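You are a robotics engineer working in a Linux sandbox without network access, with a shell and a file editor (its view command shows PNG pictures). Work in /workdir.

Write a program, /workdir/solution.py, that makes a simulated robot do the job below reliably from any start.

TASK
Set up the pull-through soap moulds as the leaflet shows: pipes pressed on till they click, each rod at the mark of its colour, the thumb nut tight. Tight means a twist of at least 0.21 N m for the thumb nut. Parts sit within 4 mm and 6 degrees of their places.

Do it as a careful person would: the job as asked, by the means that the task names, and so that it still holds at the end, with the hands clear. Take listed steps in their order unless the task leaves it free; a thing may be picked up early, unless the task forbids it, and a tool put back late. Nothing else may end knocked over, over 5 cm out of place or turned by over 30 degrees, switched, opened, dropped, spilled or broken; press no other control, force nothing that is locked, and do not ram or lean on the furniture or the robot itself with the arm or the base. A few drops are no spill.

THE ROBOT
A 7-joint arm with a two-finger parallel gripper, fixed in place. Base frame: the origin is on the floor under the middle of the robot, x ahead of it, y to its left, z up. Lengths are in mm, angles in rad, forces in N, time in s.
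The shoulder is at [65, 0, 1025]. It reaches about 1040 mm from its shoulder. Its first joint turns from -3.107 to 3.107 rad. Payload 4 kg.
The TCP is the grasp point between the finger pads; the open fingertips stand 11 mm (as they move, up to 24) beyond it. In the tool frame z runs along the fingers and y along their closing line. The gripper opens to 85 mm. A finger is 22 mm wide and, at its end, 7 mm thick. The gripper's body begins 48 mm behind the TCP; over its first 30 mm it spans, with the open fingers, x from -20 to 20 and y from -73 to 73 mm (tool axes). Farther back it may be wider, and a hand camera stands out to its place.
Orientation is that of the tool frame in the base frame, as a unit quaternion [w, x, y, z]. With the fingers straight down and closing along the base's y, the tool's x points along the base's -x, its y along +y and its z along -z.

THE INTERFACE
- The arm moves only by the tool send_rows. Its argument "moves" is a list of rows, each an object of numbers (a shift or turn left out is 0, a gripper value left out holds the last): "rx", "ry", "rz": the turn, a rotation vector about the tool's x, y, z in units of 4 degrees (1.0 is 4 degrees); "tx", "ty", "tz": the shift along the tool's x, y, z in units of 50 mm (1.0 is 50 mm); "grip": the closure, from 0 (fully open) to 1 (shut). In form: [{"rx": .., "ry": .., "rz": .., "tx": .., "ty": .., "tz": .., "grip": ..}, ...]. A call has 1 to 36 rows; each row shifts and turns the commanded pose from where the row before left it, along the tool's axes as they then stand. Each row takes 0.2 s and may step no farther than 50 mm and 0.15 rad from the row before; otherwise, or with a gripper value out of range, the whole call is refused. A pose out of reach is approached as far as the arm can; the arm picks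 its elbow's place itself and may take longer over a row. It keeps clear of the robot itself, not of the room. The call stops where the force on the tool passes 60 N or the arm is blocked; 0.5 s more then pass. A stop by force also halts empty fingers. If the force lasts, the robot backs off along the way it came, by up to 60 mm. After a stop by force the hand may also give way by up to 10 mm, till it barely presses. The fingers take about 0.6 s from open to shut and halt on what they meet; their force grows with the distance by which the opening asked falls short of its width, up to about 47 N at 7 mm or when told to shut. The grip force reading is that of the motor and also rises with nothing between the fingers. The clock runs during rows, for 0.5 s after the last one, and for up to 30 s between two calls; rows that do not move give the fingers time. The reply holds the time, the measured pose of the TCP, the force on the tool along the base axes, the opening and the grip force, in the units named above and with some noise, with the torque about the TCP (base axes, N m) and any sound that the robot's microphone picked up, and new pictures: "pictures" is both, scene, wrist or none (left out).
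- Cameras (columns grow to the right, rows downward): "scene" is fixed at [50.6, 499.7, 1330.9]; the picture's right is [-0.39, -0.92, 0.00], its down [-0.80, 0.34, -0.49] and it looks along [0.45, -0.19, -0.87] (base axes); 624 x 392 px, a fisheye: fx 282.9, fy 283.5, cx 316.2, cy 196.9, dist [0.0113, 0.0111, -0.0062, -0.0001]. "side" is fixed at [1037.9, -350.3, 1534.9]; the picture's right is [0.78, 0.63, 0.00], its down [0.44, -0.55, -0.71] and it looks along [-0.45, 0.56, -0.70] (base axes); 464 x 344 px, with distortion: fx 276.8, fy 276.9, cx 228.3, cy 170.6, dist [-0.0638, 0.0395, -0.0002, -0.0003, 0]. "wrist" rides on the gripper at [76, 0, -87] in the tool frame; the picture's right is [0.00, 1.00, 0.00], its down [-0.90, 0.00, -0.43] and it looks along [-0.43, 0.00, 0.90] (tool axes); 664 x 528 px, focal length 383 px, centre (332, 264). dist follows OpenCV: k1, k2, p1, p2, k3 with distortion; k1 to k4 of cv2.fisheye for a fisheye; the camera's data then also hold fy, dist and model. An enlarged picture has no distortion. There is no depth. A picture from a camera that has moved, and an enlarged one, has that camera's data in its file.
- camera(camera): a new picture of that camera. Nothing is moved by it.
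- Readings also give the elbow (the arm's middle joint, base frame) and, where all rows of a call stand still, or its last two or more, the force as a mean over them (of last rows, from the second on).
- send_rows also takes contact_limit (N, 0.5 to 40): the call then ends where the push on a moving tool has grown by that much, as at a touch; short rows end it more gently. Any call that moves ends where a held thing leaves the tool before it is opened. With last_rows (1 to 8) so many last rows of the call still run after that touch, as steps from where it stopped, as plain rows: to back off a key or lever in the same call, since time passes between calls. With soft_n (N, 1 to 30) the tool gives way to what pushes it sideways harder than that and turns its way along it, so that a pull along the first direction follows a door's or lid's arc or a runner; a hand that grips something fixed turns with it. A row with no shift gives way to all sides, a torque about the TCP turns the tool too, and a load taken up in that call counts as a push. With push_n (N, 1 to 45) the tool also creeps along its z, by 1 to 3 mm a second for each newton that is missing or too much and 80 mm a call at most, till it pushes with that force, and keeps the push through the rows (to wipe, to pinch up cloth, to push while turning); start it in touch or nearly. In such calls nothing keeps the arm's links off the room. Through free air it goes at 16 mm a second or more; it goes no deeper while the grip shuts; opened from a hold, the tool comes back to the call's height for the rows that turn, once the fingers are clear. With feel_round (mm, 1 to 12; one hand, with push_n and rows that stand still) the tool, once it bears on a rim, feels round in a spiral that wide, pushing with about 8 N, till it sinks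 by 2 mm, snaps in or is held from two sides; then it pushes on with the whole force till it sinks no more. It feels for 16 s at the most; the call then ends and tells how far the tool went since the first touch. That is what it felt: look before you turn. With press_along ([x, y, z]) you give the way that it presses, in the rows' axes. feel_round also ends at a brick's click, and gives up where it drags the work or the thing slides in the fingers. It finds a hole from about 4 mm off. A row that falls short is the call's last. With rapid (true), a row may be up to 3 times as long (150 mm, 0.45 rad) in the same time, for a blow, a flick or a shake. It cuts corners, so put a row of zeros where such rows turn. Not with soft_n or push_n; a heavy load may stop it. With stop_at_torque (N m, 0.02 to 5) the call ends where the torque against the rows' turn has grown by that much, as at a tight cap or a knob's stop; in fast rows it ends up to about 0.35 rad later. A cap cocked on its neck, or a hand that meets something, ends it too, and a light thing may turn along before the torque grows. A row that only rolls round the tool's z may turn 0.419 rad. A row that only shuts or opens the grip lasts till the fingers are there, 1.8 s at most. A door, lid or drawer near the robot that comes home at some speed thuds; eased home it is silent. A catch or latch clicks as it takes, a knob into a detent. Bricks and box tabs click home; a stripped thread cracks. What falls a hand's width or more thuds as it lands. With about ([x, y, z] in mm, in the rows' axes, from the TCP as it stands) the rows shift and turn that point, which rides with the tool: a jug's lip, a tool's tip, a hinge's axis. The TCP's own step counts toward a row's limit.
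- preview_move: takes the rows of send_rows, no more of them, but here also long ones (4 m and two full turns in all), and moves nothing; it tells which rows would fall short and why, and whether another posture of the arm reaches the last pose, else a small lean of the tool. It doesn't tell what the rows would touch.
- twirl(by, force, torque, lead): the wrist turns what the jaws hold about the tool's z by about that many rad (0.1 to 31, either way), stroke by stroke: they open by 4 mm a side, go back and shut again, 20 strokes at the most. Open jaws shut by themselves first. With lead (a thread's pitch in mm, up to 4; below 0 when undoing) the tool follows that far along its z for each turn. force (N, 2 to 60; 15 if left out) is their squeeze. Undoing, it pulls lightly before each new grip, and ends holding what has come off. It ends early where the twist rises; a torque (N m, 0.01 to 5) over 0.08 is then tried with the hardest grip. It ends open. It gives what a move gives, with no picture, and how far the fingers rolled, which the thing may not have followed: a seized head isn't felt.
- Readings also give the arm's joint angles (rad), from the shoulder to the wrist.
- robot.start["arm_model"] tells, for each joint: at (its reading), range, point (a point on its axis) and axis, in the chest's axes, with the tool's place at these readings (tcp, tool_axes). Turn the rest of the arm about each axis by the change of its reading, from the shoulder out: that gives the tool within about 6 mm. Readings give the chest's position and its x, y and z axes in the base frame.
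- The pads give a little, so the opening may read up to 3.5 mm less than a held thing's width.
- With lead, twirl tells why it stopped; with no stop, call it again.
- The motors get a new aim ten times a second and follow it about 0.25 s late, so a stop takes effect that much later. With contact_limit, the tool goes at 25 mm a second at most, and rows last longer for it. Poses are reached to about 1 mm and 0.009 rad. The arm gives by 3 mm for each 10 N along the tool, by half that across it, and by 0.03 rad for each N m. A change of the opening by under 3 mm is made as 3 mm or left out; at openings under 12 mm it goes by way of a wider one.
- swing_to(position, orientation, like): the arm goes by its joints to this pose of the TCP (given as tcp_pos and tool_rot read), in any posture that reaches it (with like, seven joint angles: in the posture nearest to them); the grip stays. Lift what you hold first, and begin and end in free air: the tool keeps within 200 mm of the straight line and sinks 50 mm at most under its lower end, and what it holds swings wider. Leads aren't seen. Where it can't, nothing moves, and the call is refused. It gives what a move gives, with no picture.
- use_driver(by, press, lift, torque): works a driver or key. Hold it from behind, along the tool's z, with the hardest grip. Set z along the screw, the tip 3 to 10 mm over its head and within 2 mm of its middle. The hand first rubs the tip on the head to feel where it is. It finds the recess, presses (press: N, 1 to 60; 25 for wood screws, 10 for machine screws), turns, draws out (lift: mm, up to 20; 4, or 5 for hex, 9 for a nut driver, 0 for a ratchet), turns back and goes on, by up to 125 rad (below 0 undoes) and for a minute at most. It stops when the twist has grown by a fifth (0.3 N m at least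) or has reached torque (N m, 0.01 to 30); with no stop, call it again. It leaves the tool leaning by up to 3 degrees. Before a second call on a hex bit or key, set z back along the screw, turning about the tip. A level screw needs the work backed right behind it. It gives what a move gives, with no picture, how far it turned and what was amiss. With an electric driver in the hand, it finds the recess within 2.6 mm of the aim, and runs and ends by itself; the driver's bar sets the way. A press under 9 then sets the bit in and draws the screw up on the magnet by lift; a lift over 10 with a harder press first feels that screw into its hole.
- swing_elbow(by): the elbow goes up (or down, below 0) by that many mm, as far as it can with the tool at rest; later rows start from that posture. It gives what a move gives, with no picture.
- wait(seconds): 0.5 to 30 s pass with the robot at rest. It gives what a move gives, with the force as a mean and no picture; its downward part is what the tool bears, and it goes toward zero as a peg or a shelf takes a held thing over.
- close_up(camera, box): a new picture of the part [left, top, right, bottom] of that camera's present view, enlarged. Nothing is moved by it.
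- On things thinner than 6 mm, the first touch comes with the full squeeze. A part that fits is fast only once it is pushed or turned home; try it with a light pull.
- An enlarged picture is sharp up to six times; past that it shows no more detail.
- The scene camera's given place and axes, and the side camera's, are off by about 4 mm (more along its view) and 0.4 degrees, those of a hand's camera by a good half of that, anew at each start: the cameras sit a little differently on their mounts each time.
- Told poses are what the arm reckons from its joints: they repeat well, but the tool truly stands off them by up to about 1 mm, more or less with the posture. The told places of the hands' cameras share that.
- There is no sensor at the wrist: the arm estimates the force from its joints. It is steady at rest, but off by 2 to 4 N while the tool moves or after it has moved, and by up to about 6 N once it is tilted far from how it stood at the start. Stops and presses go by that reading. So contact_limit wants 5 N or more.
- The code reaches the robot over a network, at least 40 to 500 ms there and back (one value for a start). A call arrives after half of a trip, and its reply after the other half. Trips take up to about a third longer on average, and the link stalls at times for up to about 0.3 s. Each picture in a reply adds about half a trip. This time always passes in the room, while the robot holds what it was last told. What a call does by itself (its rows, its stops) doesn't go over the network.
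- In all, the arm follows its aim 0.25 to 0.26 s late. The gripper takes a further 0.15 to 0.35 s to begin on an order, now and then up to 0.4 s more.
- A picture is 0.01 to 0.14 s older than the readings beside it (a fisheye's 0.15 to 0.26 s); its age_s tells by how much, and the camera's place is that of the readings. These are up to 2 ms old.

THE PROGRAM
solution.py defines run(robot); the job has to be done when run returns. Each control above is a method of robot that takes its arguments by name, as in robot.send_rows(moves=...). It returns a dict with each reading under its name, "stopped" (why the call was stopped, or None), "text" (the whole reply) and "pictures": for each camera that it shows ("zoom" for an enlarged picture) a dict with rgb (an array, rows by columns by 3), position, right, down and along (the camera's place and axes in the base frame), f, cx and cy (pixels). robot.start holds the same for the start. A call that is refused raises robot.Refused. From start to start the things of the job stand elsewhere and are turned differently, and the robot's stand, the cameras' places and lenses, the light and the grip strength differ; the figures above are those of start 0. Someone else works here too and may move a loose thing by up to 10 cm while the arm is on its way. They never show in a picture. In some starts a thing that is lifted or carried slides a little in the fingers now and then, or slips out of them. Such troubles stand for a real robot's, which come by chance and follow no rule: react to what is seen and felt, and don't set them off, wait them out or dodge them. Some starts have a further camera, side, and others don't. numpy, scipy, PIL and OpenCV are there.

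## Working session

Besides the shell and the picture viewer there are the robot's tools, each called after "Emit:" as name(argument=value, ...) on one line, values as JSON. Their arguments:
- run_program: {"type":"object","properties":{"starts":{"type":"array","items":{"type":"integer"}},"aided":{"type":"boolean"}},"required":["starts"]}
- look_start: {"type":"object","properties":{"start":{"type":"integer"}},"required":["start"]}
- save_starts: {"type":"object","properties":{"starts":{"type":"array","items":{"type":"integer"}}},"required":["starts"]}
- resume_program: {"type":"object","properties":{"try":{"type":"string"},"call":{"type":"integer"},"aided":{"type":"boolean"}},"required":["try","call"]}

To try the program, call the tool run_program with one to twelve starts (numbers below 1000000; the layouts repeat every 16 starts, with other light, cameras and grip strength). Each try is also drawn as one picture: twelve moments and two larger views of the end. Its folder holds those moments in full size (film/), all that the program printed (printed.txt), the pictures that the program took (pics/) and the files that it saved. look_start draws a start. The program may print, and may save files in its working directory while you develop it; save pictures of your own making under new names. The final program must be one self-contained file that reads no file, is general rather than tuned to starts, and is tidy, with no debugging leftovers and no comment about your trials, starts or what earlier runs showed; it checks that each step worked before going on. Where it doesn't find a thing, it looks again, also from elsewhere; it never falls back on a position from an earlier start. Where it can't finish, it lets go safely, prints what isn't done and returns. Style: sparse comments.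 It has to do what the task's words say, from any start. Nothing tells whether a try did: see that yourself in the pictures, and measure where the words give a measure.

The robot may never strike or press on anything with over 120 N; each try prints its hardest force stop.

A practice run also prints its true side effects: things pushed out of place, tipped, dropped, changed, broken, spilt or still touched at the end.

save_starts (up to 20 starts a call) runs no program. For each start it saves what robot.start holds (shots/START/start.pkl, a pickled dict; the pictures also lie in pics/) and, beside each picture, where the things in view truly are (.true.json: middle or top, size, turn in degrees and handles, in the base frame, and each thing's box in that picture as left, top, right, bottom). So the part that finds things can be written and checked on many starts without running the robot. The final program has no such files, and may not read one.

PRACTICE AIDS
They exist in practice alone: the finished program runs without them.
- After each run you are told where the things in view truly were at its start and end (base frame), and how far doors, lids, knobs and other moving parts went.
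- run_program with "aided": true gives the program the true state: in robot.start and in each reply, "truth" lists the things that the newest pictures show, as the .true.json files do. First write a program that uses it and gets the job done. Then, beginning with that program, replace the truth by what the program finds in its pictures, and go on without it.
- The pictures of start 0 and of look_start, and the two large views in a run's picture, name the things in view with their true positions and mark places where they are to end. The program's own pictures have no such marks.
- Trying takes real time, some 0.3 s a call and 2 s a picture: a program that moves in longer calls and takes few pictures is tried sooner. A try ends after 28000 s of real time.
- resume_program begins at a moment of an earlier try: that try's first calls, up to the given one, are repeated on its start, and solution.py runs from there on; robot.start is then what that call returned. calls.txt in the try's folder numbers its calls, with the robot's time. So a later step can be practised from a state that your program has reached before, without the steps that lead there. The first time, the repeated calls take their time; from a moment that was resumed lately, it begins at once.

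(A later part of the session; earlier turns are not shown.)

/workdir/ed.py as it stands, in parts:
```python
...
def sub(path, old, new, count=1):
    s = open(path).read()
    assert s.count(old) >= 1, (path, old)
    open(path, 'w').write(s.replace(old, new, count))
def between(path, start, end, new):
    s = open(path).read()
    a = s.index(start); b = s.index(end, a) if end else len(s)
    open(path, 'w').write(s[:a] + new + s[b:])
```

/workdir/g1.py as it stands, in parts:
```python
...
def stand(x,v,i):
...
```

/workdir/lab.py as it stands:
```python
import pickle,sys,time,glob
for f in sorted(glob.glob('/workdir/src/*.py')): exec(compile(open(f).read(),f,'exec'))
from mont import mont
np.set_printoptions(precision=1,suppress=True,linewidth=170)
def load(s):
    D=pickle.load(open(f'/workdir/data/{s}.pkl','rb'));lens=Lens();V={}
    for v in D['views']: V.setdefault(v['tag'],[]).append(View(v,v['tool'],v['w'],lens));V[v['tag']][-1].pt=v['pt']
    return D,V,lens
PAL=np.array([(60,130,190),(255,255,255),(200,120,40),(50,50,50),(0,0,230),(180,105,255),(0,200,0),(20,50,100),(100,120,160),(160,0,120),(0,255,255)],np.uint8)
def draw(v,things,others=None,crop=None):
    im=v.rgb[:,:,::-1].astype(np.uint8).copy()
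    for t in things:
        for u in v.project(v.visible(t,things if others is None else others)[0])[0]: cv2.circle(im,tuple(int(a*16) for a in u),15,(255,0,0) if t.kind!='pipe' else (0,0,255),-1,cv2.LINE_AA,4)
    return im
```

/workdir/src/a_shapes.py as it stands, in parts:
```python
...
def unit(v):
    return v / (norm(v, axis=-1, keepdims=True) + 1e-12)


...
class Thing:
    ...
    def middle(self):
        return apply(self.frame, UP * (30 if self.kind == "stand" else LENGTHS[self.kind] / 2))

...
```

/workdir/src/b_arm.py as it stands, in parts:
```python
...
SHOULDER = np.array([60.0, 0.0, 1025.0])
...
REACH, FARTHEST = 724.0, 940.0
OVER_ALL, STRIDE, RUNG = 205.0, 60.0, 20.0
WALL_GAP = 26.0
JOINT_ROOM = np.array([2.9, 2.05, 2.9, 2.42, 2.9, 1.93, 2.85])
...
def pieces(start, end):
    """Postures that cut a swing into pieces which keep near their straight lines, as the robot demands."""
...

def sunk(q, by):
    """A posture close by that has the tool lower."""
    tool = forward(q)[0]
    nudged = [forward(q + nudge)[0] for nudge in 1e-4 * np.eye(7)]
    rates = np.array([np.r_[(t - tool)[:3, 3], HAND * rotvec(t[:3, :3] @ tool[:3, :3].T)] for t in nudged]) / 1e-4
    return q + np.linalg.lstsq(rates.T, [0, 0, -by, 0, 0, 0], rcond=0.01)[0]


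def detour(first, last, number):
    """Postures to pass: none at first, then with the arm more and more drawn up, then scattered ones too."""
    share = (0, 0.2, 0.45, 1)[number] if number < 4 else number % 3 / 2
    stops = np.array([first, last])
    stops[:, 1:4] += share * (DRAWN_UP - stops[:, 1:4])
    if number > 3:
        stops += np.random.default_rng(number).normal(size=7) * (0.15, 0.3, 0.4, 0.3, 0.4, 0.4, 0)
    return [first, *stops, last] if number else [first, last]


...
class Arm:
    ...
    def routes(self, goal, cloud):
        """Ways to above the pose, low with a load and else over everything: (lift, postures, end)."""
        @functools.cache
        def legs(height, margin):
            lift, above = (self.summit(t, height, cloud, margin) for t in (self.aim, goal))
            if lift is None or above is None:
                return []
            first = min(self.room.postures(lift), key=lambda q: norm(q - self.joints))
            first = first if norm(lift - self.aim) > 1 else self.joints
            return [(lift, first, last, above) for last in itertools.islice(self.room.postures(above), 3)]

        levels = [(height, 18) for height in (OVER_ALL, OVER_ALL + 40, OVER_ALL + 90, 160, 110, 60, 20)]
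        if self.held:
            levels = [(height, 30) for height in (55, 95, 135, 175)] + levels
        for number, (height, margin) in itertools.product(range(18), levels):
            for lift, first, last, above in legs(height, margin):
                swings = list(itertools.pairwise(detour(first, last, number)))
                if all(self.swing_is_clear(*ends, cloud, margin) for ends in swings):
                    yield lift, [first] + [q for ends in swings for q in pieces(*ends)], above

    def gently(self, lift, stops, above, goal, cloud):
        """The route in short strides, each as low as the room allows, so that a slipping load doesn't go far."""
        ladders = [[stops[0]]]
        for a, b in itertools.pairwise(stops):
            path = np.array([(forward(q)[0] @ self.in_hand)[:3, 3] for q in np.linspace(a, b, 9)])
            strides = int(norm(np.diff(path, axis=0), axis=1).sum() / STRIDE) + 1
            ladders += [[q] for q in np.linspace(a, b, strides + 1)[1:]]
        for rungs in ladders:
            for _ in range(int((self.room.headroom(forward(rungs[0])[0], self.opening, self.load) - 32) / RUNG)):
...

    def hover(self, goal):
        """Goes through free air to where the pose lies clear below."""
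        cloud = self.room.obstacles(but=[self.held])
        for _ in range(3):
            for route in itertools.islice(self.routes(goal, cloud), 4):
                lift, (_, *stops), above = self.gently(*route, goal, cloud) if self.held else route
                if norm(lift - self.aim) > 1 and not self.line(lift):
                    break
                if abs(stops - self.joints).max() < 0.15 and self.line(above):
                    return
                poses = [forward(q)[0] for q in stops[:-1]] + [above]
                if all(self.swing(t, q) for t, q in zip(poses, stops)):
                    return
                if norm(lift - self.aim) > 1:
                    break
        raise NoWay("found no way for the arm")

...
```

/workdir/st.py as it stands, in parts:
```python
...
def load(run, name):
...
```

```bash
cd /workdir; cat sv.py; python3 sv.py 030_start124 3 0.8 77 78 79 80 84 85; tail -12 runs/030_start122/log.txt | cut -c1-220; ls runs/030_start122 | head; ls runs/030_start122/film
```

```text
from lab import *
def getview(run,n):
    d=pickle.load(open(glob.glob(f'/workdir/runs/{run}*')[0]+f'/view{n:03d}.pkl','rb'));lens=Lens();lens.error=d['error'];lens.woods=list(d['woods'])
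    pic=dict(d['pic']);pic['rgb']=cv2.imdecode(pic['rgb'],1);v=View(pic,d['tool'],d['w'],lens);T=[Thing(*t) for t in d['things']]
    held=None
    if d['held'] is not None: held=T[d['held']];held.frame=d['tool']@d['in_hand']
    return v,T,held,pic
if __name__=='__main__':
    ims=[]
    for n in map(int,sys.argv[4:]):
        v,T,h,pic=getview(sys.argv[1],n);v.rgb=pic['rgb'];im=draw(v,[t for t in T if t.kind!='leaflet' and norm(t.middle-v.tool[:3,3])<450],T) if sys.argv[3][-1]!='r' else pic['rgb'][:,:,::-1].copy()
        cv2.putText(im,str(n),(5,25),0,.8,(0,255,255),2);ims.append(im)
    mont(ims,int(sys.argv[2]),'v/a.png',False,float(sys.argv[3].strip('r')))
 494.2 == ('pipe', 2) call 250 real 782 cpu 99
 500.2    reply the held thing left the tool {} tcp [161.9 481.3 845.9] F [-0.3  1.  -1.8] w 21.30 
 500.2 !! set_down [] v67
 500.2 PRINT the pipe has slipped out of the fingers
 501.9    reply  {'heard': 'thud, thud'} tcp [161.7 481.  905.9] F [ 0.5  1.6 -1.2] w 0.00 
 503.7 == ('pipe', 2) call 255 real 794 cpu 100
 529.7 search pipe  [v68 v69 v70] [<pipe [ 64.  511.3 779.1] t89.6 s0.29 err[-325.   162.3  -56.9] T180>]
 565.0 search pipe  v68-77 [<pipe [896.7 -96.  772.4] t89.3 s0.27 err[ 430.7 -510.   -63.6] T0>]
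 610.1 search pipe  v68-84 []
 671.2 search pipe  v68-91 [<pipe [896.3 -92.8 771.9] t89.8 s0.25 err[ 430.3 -506.8  -64.1] T0>]
 671.2 seek [<pipe LOST [129.8 500.4 830.2] t74.7 s0.75>] -> None v91
 671.2 PRINT Stopped: the pipe is nowhere in sight. Not done: pipe, rod, rod, rod, yoke, nut
calls.txt
film
film.png
log.txt
pics
printed.txt
replies.txt
solution.py
state_102.pkl
state_109.pkl
00_0s.png
01_29s.png
02_73s.png
03_123s.png
04_153s.png
05_192s.png
06_241s.png
07_303s.png
08_377s.png
09_443s.png
10_557s.png
11_705s.png
```

View /workdir/v/a.png

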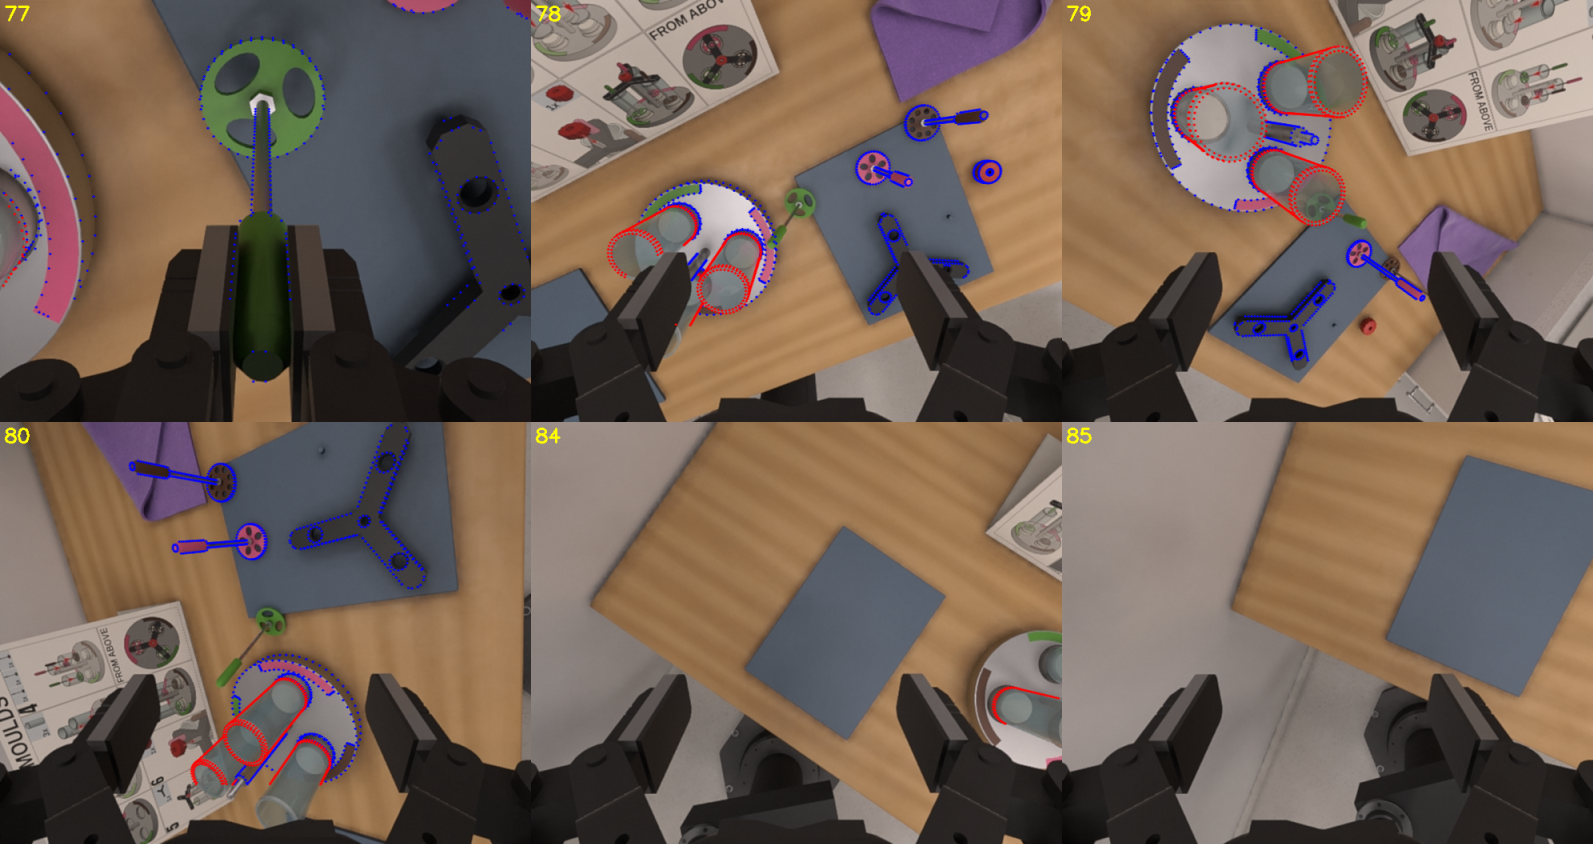

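```bash
cd /workdir; python3 sv.py 030_start122 3 0.8 65 66 67 68 69 70; grep -n -A14 "^ *25[0-2] " runs/030_start122/calls.txt | cut -c1-260 | head -20; sed -n 1,3p runs/030_start122/calls.txt | cut -c1-200; cat u6.py; cat st.py
```

```text
250:250 494.5 s close_up
251:251 496.6 s send_rows
252:252 498.3 s swing_to
253-253 500.2 s swing_to
254-254 501.9 s send_rows
255-255 503.7 s send_rows
256-256 505.2 s send_rows
257-257 511.1 s swing_to
258-258 511.4 s camera
259-259 524.1 s swing_to
260-260 524.4 s camera
261-261 529.7 s swing_to
262-262 530.0 s camera
263-263 536.6 s swing_to
264-264 536.9 s camera
265-265 539.3 s swing_to
266-266 539.7 s camera
1 0.2 s camera
2 2.1 s send_rows
3 10.4 s swing_to
from st import *
import time
def dry(run, name, verbose=True):
    j = load(run, name); r, a, p = j.room, j.arm, j.planner
    out = []
    def move(tool):
        t0 = time.process_time()
        cloud = r.obstacles(but=[a.held]); route = next(a.routes(tool, cloud), None)
        if route is None: out.append('NOROUTE'); a.joints = a.room.posture(tool)
        else:
            lift, stops, above = route
            if a.held:
                h0 = r.headroom(lift, a.opening, a.load); lift, stops, above = a.gently(*route, tool, cloud)
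                e = max(norm((forward(stops[0])[0] - lift)[:3, 3]), norm((forward(stops[-1])[0] - above)[:3, 3]))
                out.append('^%d[%s]' % (h0, ','.join('%d' % (r.headroom(forward(q)[0], a.opening, a.load) / 10) for q in stops)) + ('e%d' % e if e > 6 else ''))
            a.joints = min(a.room.postures(tool), key=lambda q: norm(q - stops[-1]), default=stops[-1])
        a.aim = tool
    def pick(thing, tool, in_hand):
        a.opening = 85; move(tool @ shift(z=-BACK_OFF)); w = width_in(thing.kind, in_hand)
        cost = p.stance(thing, [tool @ in_hand], in_hand)
        out.append(f'{thing.name}:p{pitch_of(in_hand):.0f}{"s" * (w == 5)}(c{cost[0]:.1f})')
        a.held, a.in_hand, a.opening, a.aim = thing, in_hand, w, shift(z=30) @ tool; thing.frame = a.aim @ in_hand
        a.joints = min(a.room.postures(a.aim), key=lambda q: norm(q - a.joints))
    def leave(tool, frame):
        a.held.frame = frame; a.held = None; a.opening += PLAY; a.aim = tool @ shift(z=-BACK_OFF)
        a.joints = min(a.room.postures(a.aim), key=lambda q: norm(q - a.joints))
    def set_down():
        rest = p.at_rest(a.held, a.in_hand, False) or p.at_rest(a.held, a.in_hand, True)
        if not rest: raise GivenUp('no rest')
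        move(shift(z=30) @ rest[1]); out.append('down@%d,%d' % tuple(rest[0][:2, 3]) + 'L' * int(tilt(rest[0]) > 45)); leave(rest[1], rest[0])
    def insert(slot, tool):
        move(shift(z=SEATS[slot[0]][2] + 25) @ tool); t = a.held; t.fitted = slot; leave(tool, tool @ a.in_hand); out.append('OK|')
    j.pick, j.set_down, j.insert, j.seek_lost = pick, set_down, insert, lambda w: False
    for t in r.parts:
        if t.lost: out.append('LOST ' + t.name)
    t0 = time.process_time()
    try:
        for _ in range(60):
            if not j.undone(): break
            j.advance(j.undone()[0])
        else: out.append('LOOP')
    except (Trouble, GivenUp, IndexError) as e: out.append('FAIL ' + str(e))
    print(run, 'cpu %.0f' % (time.process_time() - t0), ' '.join(out), flush=True)
if __name__ == '__main__':
    for run in sys.argv[1:]:
        d = glob.glob(f'runs/{run}*')[0]
        dry(run, min(int(f.split('_')[-1][:-4]) for f in glob.glob(d + '/state_*.pkl')))
"""Offline helper: load a saved state of a run into the current source."""
import sys, glob, pickle, os
os.environ['OMP_NUM_THREADS']='1'
src = ''.join(open(f).read() for f in sorted(glob.glob('/workdir/src/*.py')))
exec(compile(src, 'src', 'exec'))
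np.set_printoptions(precision=2, suppress=True, linewidth=170)
def load(run, name):
    d = pickle.load(open(glob.glob(f'/workdir/runs/{run}*')[0] + f'/state_{name}.pkl', 'rb'))
    job = Job.__new__(Job); r = job.room = Room(); a = job.arm = Arm.__new__(Arm); a.room = r
    e = job.eyes = Eyes.__new__(Eyes); e.arm, e.room, e.lens = a, r, Lens(); job.planner = Planner(r)
    vars(r).update(d['room']); al = [Thing(**t) for t in d['things']]; r.stand, r.leaflet, *r.parts = al
    vars(e.lens).update(d['lens']); e.marks = d['marks']; a.aim = d['aim']; a.tool = a.aim.copy(); a.in_hand = d['in_hand']; a.held = None if d['held'] is None else al[d['held']]
    a.joints, a.opening = d['joints'], d['opening']
    if len(r.walls) > 2:
        m = r.walls.reshape(2, -1, 3).mean(1)[:, :2]; n = unit(m[::-1] - m); r.walls = np.c_[n, (n * m).sum(1)]
    return job
def load_view(run, n, lens=None):
    d = pickle.load(open(glob.glob(f'/workdir/runs/{run}*')[0] + f'/view{n:03d}.pkl', 'rb'))
    lens = lens or Lens(); lens.error = d['error']; lens.woods = list(d['woods'])
    pic = dict(d['pic']); pic['rgb'] = cv2.imdecode(pic['rgb'], 1)
    return View(pic, d['tool'], d['w'], lens), d
```

View /workdir/v/a.png

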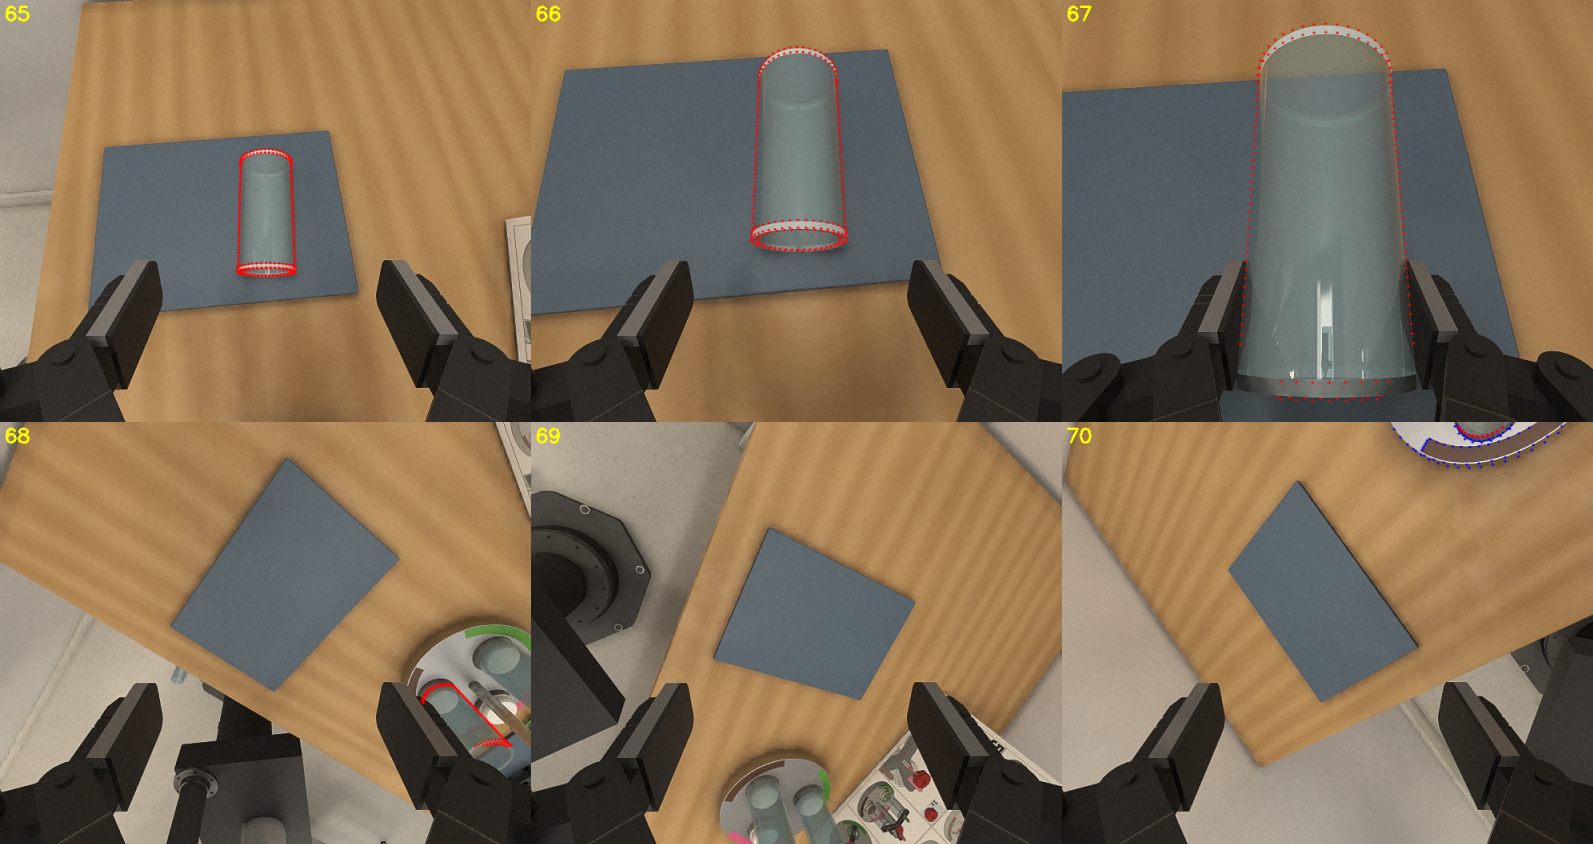

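```bash
cd /workdir; grep -E "PICK|PRINT|place \[<pipe|left the|seek" runs/030_start127/log.txt | cut -c1-190 | tail -60; for s in 112 113 114 115 116 117 118 119 120 121; do echo $s $(grep -c slipped runs/026_start$s/printed.txt) $(tail -1 runs/026_start$s/calls.txt); done
```

```text
1012.7 place [<pipe [456.6 555.2 769.5] t89.7 s0.81 err[ 1.6 -1.8  1.5] T90>] -> None v132
1025.4    reply stopped in row 6: the held thing left the tool {} tcp [504.8 533.4 814.2] F [-0.8  0.3 -0.6] w 0.00 
1025.4 PRINT the pipe has slipped out of the fingers
1026.5    reply stopped in row 2: the held thing left the tool {} tcp [505.7 532.6 841.9] F [ 0.1  0.5 -1.3] w 0.00 
1047.7 place [<pipe [458.8 563.6 768.6] t90.8 s0.81 err[-0.2  0.6  0.6] T90>] -> None v135
1047.7 seek [<pipe [458.8 563.6 768.6] t90.8 s0.81 err[-0.2  0.6  0.6] T90>] -> None v135
1047.7 PRINT there is no room to take the pipe
1073.1 place [<pipe [458.6 563.5 767.8] t90.1 s0.81 err[-0.4  0.5 -0.2] T90>] -> None v138
1073.1 seek [<pipe [458.6 563.5 767.8] t90.1 s0.81 err[-0.4  0.5 -0.2] T90>] -> None v138
1073.1 PRINT there is no room to take the pipe
1099.0 place [<pipe [458.6 563.4 767.2] t90.3 s0.81 err[-0.4  0.4 -0.8] T90>] -> None v141
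1099.0 seek [<pipe [458.6 563.4 767.2] t90.3 s0.81 err[-0.4  0.4 -0.8] T90>] -> None v141
1099.0 PRINT there is no room to take the pipe
1125.0 place [<pipe [458.4 563.3 767.2] t90.2 s0.81 err[-0.6  0.3 -0.8] T90>] -> None v144
1125.0 seek [<pipe [458.4 563.3 767.2] t90.2 s0.81 err[-0.6  0.3 -0.8] T90>] -> None v144
1125.0 PRINT there is no room to take the pipe
1149.6 seek [<bung [ 575.8 -116.5  774.5] t5.2 s0.74 err[-0.2 -0.5  0.5] T0>] -> None v147
1175.0 place [<pipe [458.7 563.4 767.8] t90.0 s0.81 err[-0.3  0.4 -0.2] T90>] -> None v150
1175.0 seek [<pipe [458.7 563.4 767.8] t90.0 s0.81 err[-0.3  0.4 -0.2] T90>] -> None v150
1175.0 PICK <bung [ 575.8 -116.5  774.5] t5.2 s0.74 err[-0.2 -0.5  0.5] T0> pitch 12.00 w 56.00 lean 7.93 ytilt -0.05
1224.7 PICK <bung [400.7  56.8 756.6] t0.0 s0.76 err[ 0.7 -0.2  1.6] T0> pitch 0.00 w 56.00 lean 0.00 ytilt -0.00
1272.5 PRINT there is no room to take the pipe
1299.4 place [<pipe [458.8 563.2 767.2] t90.1 s0.81 err[-0.2  0.2 -0.8] T90>] -> None v168
1299.4 seek [<pipe [458.8 563.2 767.2] t90.1 s0.81 err[-0.2  0.2 -0.8] T90>] -> None v168
1299.4 PRINT there is no room to take the pipe
1326.1 place [<pipe [458.6 563.3 767.1] t90.4 s0.81 err[-0.4  0.3 -0.9] T90>] -> None v171
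1326.1 seek [<pipe [458.6 563.3 767.1] t90.4 s0.81 err[-0.4  0.3 -0.9] T90>] -> None v171
1326.1 PRINT there is no room to take the pipe
1352.0 place [<pipe [458.6 563.2 767.6] t90.1 s0.81 err[-0.4  0.2 -0.4] T90>] -> None v174
1352.0 seek [<pipe [458.6 563.2 767.6] t90.1 s0.81 err[-0.4  0.2 -0.4] T90>] -> None v174
1352.0 PRINT there is no room to take the pipe
1378.2 place [<pipe [458.7 563.4 767.7] t90.1 s0.81 err[-0.3  0.4 -0.3] T90>] -> None v177
1378.2 seek [<pipe [458.7 563.4 767.7] t90.1 s0.81 err[-0.3  0.4 -0.3] T90>] -> None v177
1378.2 PRINT there is no room to take the pipe
1404.5 place [<pipe [458.2 563.4 765.8] t91.6 s0.81 err[-0.8  0.4 -2.2] T90>] -> None v180
1404.5 seek [<pipe [458.2 563.4 765.8] t91.6 s0.81 err[-0.8  0.4 -2.2] T90>] -> None v180
1404.5 PRINT there is no room to take the pipe
1428.6 seek [<bung [ 575.5 -117.   773.9] t5.4 s0.70 err[ 0.5 -1.   0.9] T0>] -> None v183
1452.3 place [<pipe [458.8 563.4 767.1] t90.0 s0.81 err[-0.2  0.4 -0.9] T90>] -> None v186
1452.3 seek [<pipe [458.8 563.4 767.1] t90.0 s0.81 err[-0.2  0.4 -0.9] T90>] -> None v186
1452.3 PICK <bung [ 575.5 -117.   773.9] t5.4 s0.70 err[ 0.5 -1.   0.9] T0> pitch 12.00 w 56.00 lean 7.19 ytilt -0.03
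1503.4 PICK <bung [400.3  55.8 756.6] t0.0 s0.76 err[ 0.3 -0.2  1.6] T0> pitch 0.00 w 56.00 lean 0.00 ytilt -0.00
1539.6 PICK <bung [400.5  55.8 756.6] t0.0 s0.72 err[ 0.5 -0.2  1.6] T0> pitch 0.00 w 56.00 lean 0.00 ytilt 0.00
1574.8 PICK <bung [400.9  55.8 756.6] t0.0 s0.74 err[ 0.9 -1.2  1.6] T0> pitch 0.00 w 56.00 lean 0.00 ytilt -0.00
1610.9 PICK <bung [400.4  55.7 756.6] t0.0 s0.73 err[ 0.4 -0.3  1.6] T0> pitch 0.00 w 56.00 lean 0.00 ytilt -0.00
1646.7 PICK <bung [399.9  55.9 756.6] t0.0 s0.72 err[-0.1 -1.1  1.6] T0> pitch 0.00 w 56.00 lean 0.00 ytilt 0.00
1682.9 PICK <bung [400.7  56.  756.6] t0.0 s0.71 err[ 0.7 -1.   1.6] T0> pitch 0.00 w 56.00 lean 0.00 ytilt 0.00
1718.4 PICK <bung [400.6  56.  756.6] t0.0 s0.73 err[ 0.6 -1.   1.6] T0> pitch 0.00 w 56.00 lean 0.00 ytilt 0.00
1739.0 PRINT the fingers missed the bung
1739.0 PICK <bung [400.6  55.8 756.6] t0.0 s0.73 err[ 88.6 -20.2   1.6] T0> pitch 0.00 w 56.00 lean 0.00 ytilt 0.00
1744.2 PRINT the bung is not where it was
1758.3 seek [<bung [312.   75.1 755. ] t0.9 s0.73 err[-0.  -0.9  0. ] T0>] -> None v241
1758.3 PICK <bung [312.   75.1 755. ] t0.9 s0.73 err[-0.  -0.9  0. ] T0> pitch 12.00 w 56.00 lean 12.75 ytilt -0.01
1816.6 PICK <bung [400.5  56.3 756.6] t0.0 s0.71 err[-0.5 -0.7  1.6] T0> pitch 0.00 w 56.00 lean 0.00 ytilt -0.00
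1858.6 PICK <bung [400.2  56.4 756.6] t0.0 s0.72 err[ 0.2 -0.6  1.6] T0> pitch 0.00 w 56.00 lean 0.00 ytilt 0.00
1894.6 PICK <bung [400.4  56.4 756.6] t0.0 s0.74 err[ 0.4 -0.6  1.6] T0> pitch 0.00 w 56.00 lean 0.00 ytilt -0.00
1930.9 PICK <bung [400.3  56.3 756.6] t0.0 s0.73 err[ 0.3 -0.7  1.6] T0> pitch 0.00 w 56.00 lean 0.00 ytilt 0.00
1967.3 PICK <bung [400.6  56.2 756.6] t0.0 s0.72 err[ 0.6 -0.8  1.6] T0> pitch 0.00 w 56.00 lean 0.00 ytilt -0.00
2003.3 PICK <bung [400.1  56.1 756.6] t0.0 s0.72 err[ 0.1 -0.9  1.6] T0> pitch 0.00 w 56.00 lean 0.00 ytilt -0.00
2022.4 PRINT Stopped: the bung could not be fitted. Not done: bung, pipe, rod, rod, rod, yoke, nut
112 0 459 948.9 s send_rows
113 1 542 1129.7 s send_rows
114 0 425 993.3 s send_rows
115 0 416 929.9 s send_rows
116 1 348 807.6 s send_rows
117 1 491 1065.6 s send_rows
118 1 523 1119.6 s send_rows
119 0 436 1054.3 s send_rows
120 0 433 1015.7 s send_rows
121 2 616 1211.2 s send_rows
```

View /workdir/runs/030_start127/film.png

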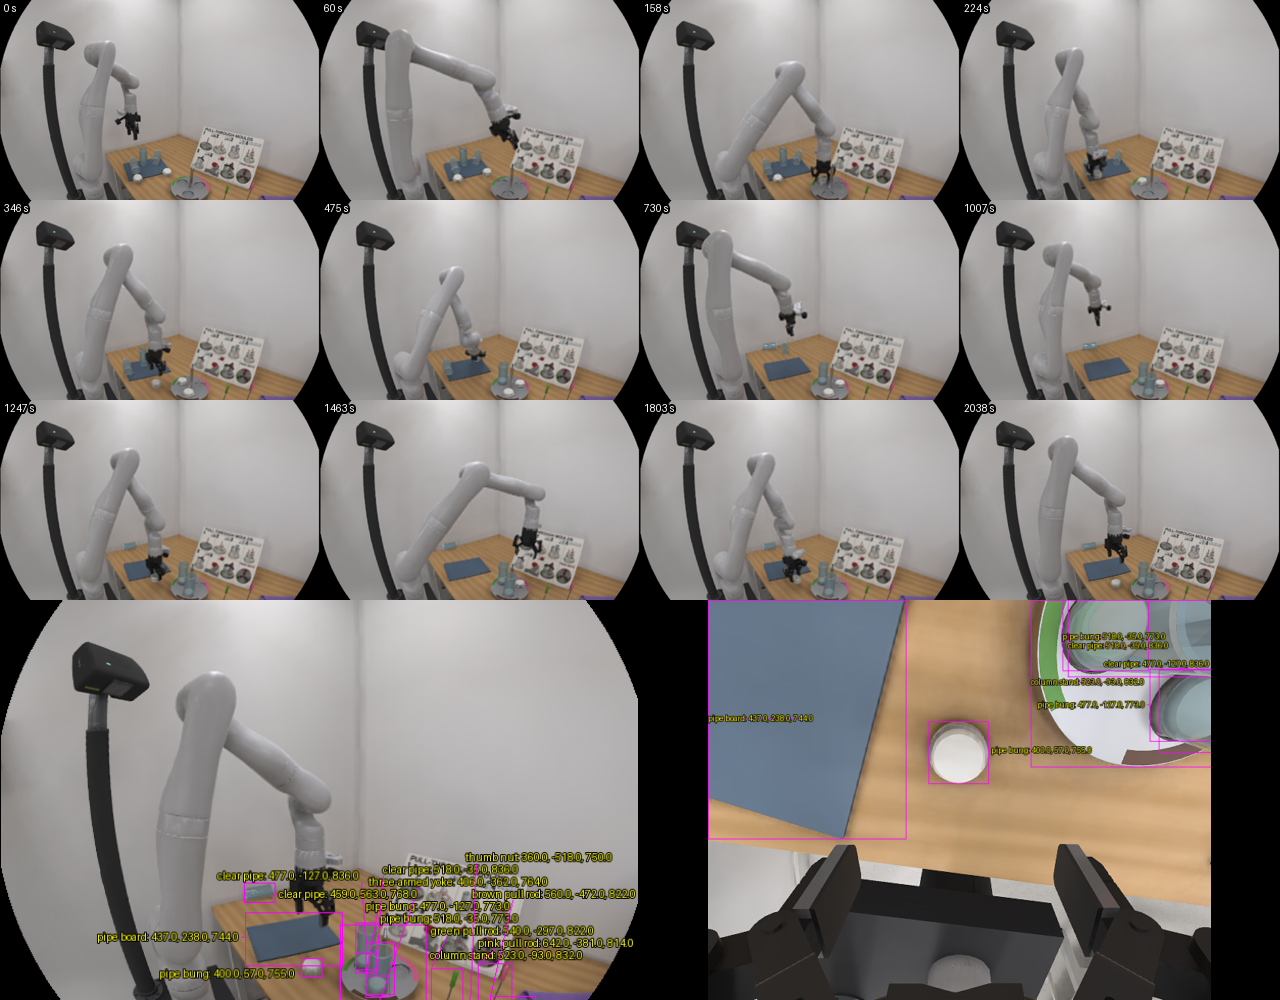

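```bash
cd /workdir; cat > w1.py <<'E'
from st import *
seen=set()
for d in sorted(glob.glob('runs/02[2-5]_*'))+sorted(glob.glob('runs/030_*')):
    s=int(d.split('start')[1])
    if s%16 in seen and not d.startswith('runs/030'): continue
    fs=glob.glob(d+'/state_*.pkl')
    if not fs: continue
    seen.add(s%16)
    j=load(d[5:],min(int(f.split('_')[-1][:-4]) for f in fs)); r=j.room
    ends=cv2.boxPoints(cv2.minAreaRect(r.spots[:,:2].astype(np.float32)))
    out=[]
    for a,b in zip(ends,np.roll(ends,1,0)):
        n=unit((b-a)[::-1]*(1,-1)); 
        if n@(ends.mean(0)-a)<0:n=-n
        out.append('L%4d n%4d d%5d'%(norm(b-a),np.degrees(np.arctan2(n[1],n[0])),n@(SHOULDER[:2]-a)))
    print(s%16,d[5:],' | '.join(out),'stand',r.stand.middle[:2].round())
E
python3 w1.py; tail -5 runs/026_start116/printed.txt; ls runs/026_start116/pics | tail -5; grep -n "" runs/026_start116/calls.txt | sed -n '270,300p'
```

```text
0 022_start16 L 605 n -45 d  636 | L1343 n  45 d -299 | L 605 n 135 d  707 | L1343 n-135 d  905 stand [514. 408.]
4 022_start20 L 767 n -90 d  631 | L1323 n   0 d -135 | L 767 n  90 d  691 | L1323 n-180 d  903 stand [497. -33.]
5 022_start21 L 596 n -45 d  732 | L1346 n  45 d -299 | L 596 n 135 d  613 | L1346 n-135 d  896 stand [436. 446.]
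6 022_start22 L 616 n -45 d  783 | L1337 n  44 d -299 | L 616 n 135 d  554 | L1337 n-135 d  916 stand [393. 472.]
7 022_start23 L1332 n   0 d -235 | L 668 n  90 d  695 | L1332 n-180 d  903 | L 668 n -90 d  635 stand [548.  -0.]
8 022_start24 L 719 n -90 d  587 | L1327 n   0 d -183 | L 719 n  90 d  739 | L1327 n-180 d  903 stand [ 528. -105.]
3 023_start19 L 596 n -45 d  726 | L1332 n  45 d -296 | L 596 n 135 d  605 | L1332 n-135 d  893 stand [407. 454.]
9 023_start25 L1348 n   0 d -183 | L 716 n  90 d  703 | L1348 n-180 d  899 | L 716 n -90 d  643 stand [524.  17.]
10 023_start26 L 644 n -45 d  681 | L1337 n  44 d -248 | L 644 n 135 d  656 | L1337 n-135 d  893 stand [446. 360.]
11 023_start27 L 803 n -45 d  681 | L1340 n  45 d -251 | L 803 n 134 d  659 | L1340 n-135 d 1055 stand [410. 371.]
12 023_start28 L 666 n -45 d  584 | L1340 n  44 d -249 | L 666 n 134 d  755 | L1340 n-135 d  915 stand [505. 320.]
13 023_start29 L1344 n   0 d -131 | L 776 n  90 d  651 | L1344 n-180 d  907 | L 776 n -90 d  691 stand [454.  15.]
14 023_start30 L1336 n   0 d -131 | L 776 n  90 d  799 | L1336 n-180 d  907 | L 776 n -90 d  535 stand [470. -96.]
15 023_start31 L 715 n -90 d  583 | L1327 n   0 d -187 | L 715 n  90 d  743 | L1327 n-180 d  903 stand [524. -93.]
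1 024_start33 L1332 n   0 d -135 | L 764 n  90 d  595 | L1332 n-180 d  899 | L 764 n -90 d  735 stand [490.  79.]
2 024_start34 L1332 n   0 d -183 | L 720 n  90 d  595 | L1332 n-180 d  903 | L 720 n -90 d  735 stand [545.  69.]
1 030_start113 L1332 n   0 d -135 | L 772 n  90 d  595 | L1332 n-180 d  907 | L 772 n -90 d  735 stand [491.  79.]
4 030_start116 L 771 n -90 d  631 | L1327 n   0 d -131 | L 771 n  90 d  695 | L1327 n-180 d  903 stand [496. -33.]
10 030_start122 L 625 n -45 d  684 | L1343 n  45 d -251 | L 625 n 135 d  659 | L1343 n-135 d  876 stand [446. 360.]
11 030_start123 L 639 n -45 d  675 | L1329 n  45 d -251 | L 639 n 135 d  653 | L1329 n-135 d  890 stand [410. 371.]
12 030_start124 L 664 n -44 d  582 | L1337 n  45 d -251 | L 664 n 135 d  755 | L1337 n-134 d  916 stand [505. 319.]
13 030_start125 L 763 n -90 d  683 | L1331 n   0 d -135 | L 763 n  90 d  647 | L1331 n-180 d  899 stand [454.  16.]
14 030_start126 L1336 n   0 d -135 | L 796 n  90 d  795 | L1336 n-180 d  931 | L 796 n -90 d  539 stand [470. -96.]
15 030_start127 L 711 n -90 d  583 | L1323 n   0 d -187 | L 711 n  90 d  739 | L1323 n-180 d  899 stand [523. -94.]
the green rod sits askew in the hand
the green rod is not where it was
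the pipe has slipped out of the fingers
Stopped: the pipe is nowhere in sight. Not done: pipe, rod, rod, rod, yoke, nut
384_wrist.png
386_wrist.json
386_wrist.png
388_wrist.json
388_wrist.png
270:270 598.2 s camera
271:271 600.1 s send_rows
272:272 601.1 s send_rows
273:273 604.5 s send_rows
274:274 606.4 s send_rows
275:275 608.6 s send_rows
276:276 609.0 s close_up
277:277 610.5 s send_rows
278:278 614.1 s swing_to
279:279 614.5 s camera
280:280 616.5 s send_rows
281:281 616.8 s camera
282:282 617.6 s close_up
283:283 619.8 s send_rows
284:284 620.3 s close_up
285:285 622.3 s send_rows
286:286 625.6 s send_rows
287:287 627.2 s send_rows
288:288 630.2 s send_rows
289:289 631.3 s send_rows
290:290 634.4 s send_rows
291:291 635.6 s send_rows
292:292 637.5 s send_rows
293:293 639.8 s send_rows
294:294 640.2 s camera
295:295 643.9 s swing_to
296:296 644.3 s camera
297:297 648.4 s swing_to
298:298 648.8 s camera
299:299 654.9 s swing_to
300:300 655.2 s camera
```

View /workdir/runs/026_start116/film.png

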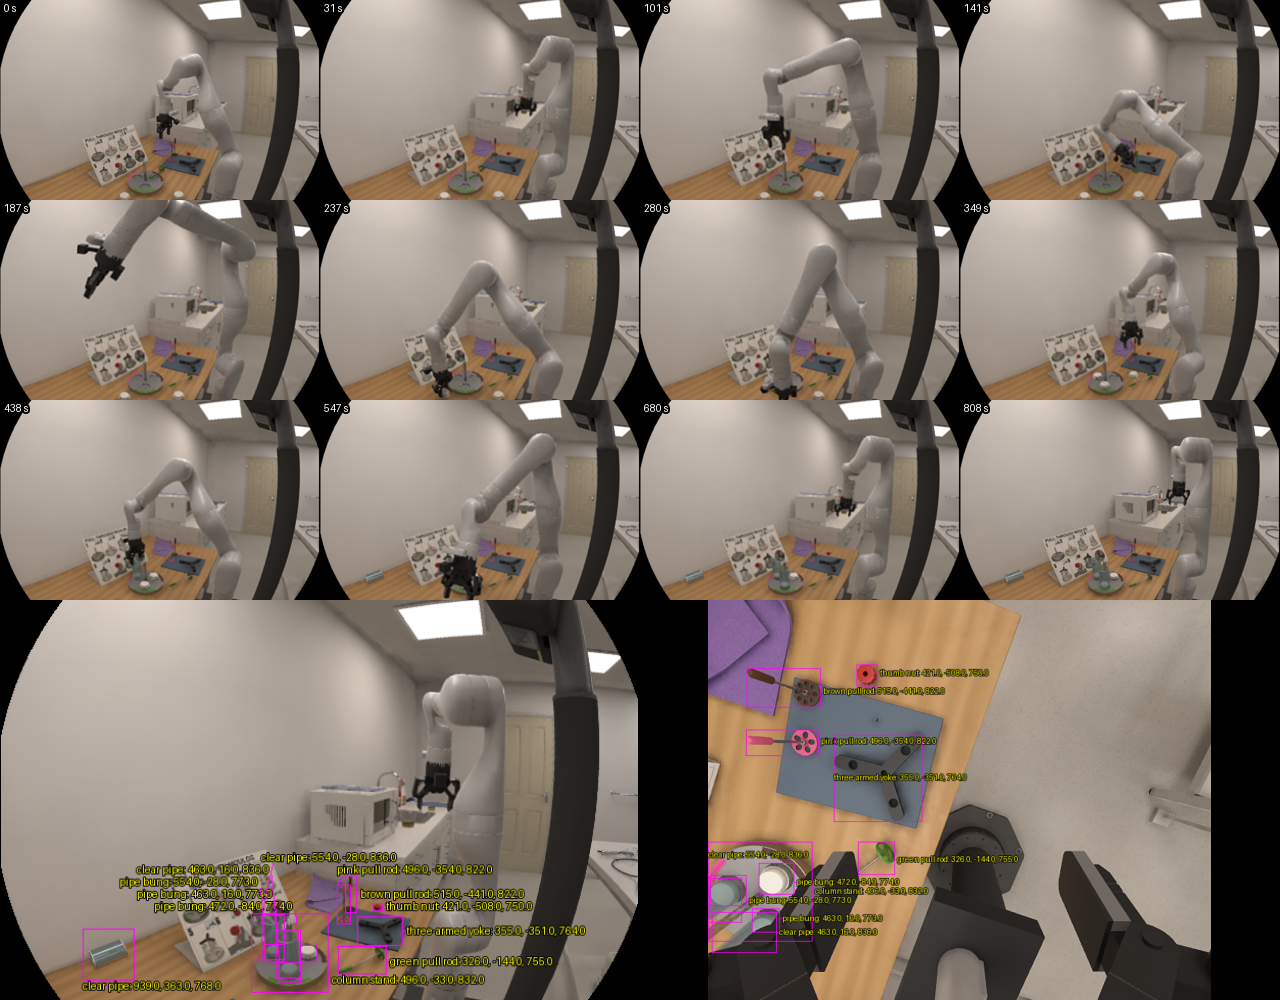

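```bash
cd /workdir; cp -r src src_old6; cat ed.py; python3 - <<'E'
from ed import *
# back to plain swings at the lowest clear height
between(B, 'def sunk(q, by):', 'def detour(', '')
between(B, '    def gently(self', '    def hover(self', '')
sub(B, '''            for route in itertools.islice(self.routes(goal, cloud), 4):
                lift, (_, *stops), above = self.gently(*route, goal, cloud) if self.held else route
''', '''            for lift, stops, above in itertools.islice(self.routes(goal, cloud), 4):
''')
sub(B, 'yield lift, [first] + [q for ends in swings for q in pieces(*ends)], above', 'yield lift, [q for ends in swings for q in pieces(*ends)], above')
sub(B, 'OVER_ALL, STRIDE, RUNG = 205.0, 60.0, 20.0\nWALL_GAP = 26.0', 'OVER_ALL, WALL_GAP = 205.0, 26.0')
E
ls src; grep -n "def pieces" -B3 -A14 src/b_arm.py; grep -n "def hover" -B6 -A18 src/b_arm.py
```

```text
A, B, C, D, E, F = ['/workdir/src/' + n for n in ('a_shapes.py', 'b_arm.py', 'c_vision.py', 'd_eyes.py', 'e_plan.py', 'f_job.py')]
def sub(path, old, new, count=1):
    s = open(path).read()
    assert s.count(old) >= 1, (path, old)
    open(path, 'w').write(s.replace(old, new, count))
def between(path, start, end, new):
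    s = open(path).read()
    a = s.index(start); b = s.index(end, a) if end else len(s)
    open(path, 'w').write(s[:a] + new + s[b:])
a_shapes.py
b_arm.py
c_vision.py
d_eyes.py
e_plan.py
f_job.py
27-    return tool, np.vstack([np.linspace(a, b, 7) for a, b in zip(joints, joints[1:])])
28-
29-
30:def pieces(start, end):
31-    """Postures that cut a swing into pieces which keep near their straight lines, as the robot demands."""
32-    path = np.array([forward(q)[0][:3, 3] for q in np.linspace(start, end, 9)])
33-    sag = min(path[0, 2], path[-1, 2]) - path[:, 2].min()
34-    if sag < 30 and norm(path - np.linspace(path[0], path[-1], 9), axis=1).max() < 170:
35-        return [end]
36-    half = (start + end) / 2
37-    return pieces(start, half) + pieces(half, end)
38-
39-
40-def detour(first, last, number):
41-    """Postures to pass: none at first, then with the arm more and more drawn up, then scattered ones too."""
42-    share = (0, 0.2, 0.45, 1)[number] if number < 4 else number % 3 / 2
43-    stops = np.array([first, last])
44-    stops[:, 1:4] += share * (DRAWN_UP - stops[:, 1:4])
304-        for number, (height, margin) in itertools.product(range(18), levels):
305-            for lift, first, last, above in legs(height, margin):
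306-                swings = list(itertools.pairwise(detour(first, last, number)))
307-                if all(self.swing_is_clear(*ends, cloud, margin) for ends in swings):
308-                    yield lift, [q for ends in swings for q in pieces(*ends)], above
309-
310:    def hover(self, goal):
311-        """Goes through free air to where the pose lies clear below."""
312-        cloud = self.room.obstacles(but=[self.held])
313-        for _ in range(3):
314-            for lift, stops, above in itertools.islice(self.routes(goal, cloud), 4):
315-                if norm(lift - self.aim) > 1 and not self.line(lift):
316-                    break
317-                if abs(stops - self.joints).max() < 0.15 and self.line(above):
318-                    return
319-                poses = [forward(q)[0] for q in stops[:-1]] + [above]
320-                if all(self.swing(t, q) for t, q in zip(poses, stops)):
321-                    return
322-                if norm(lift - self.aim) > 1:
323-                    break
324-        raise NoWay("found no way for the arm")
325-
326-    def go(self, goal, step=30.0):
327-        if norm(goal - self.aim) > 0.01 and not self.line(goal, step):
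328-            raise NoWay("the arm fell short of its aim")
```

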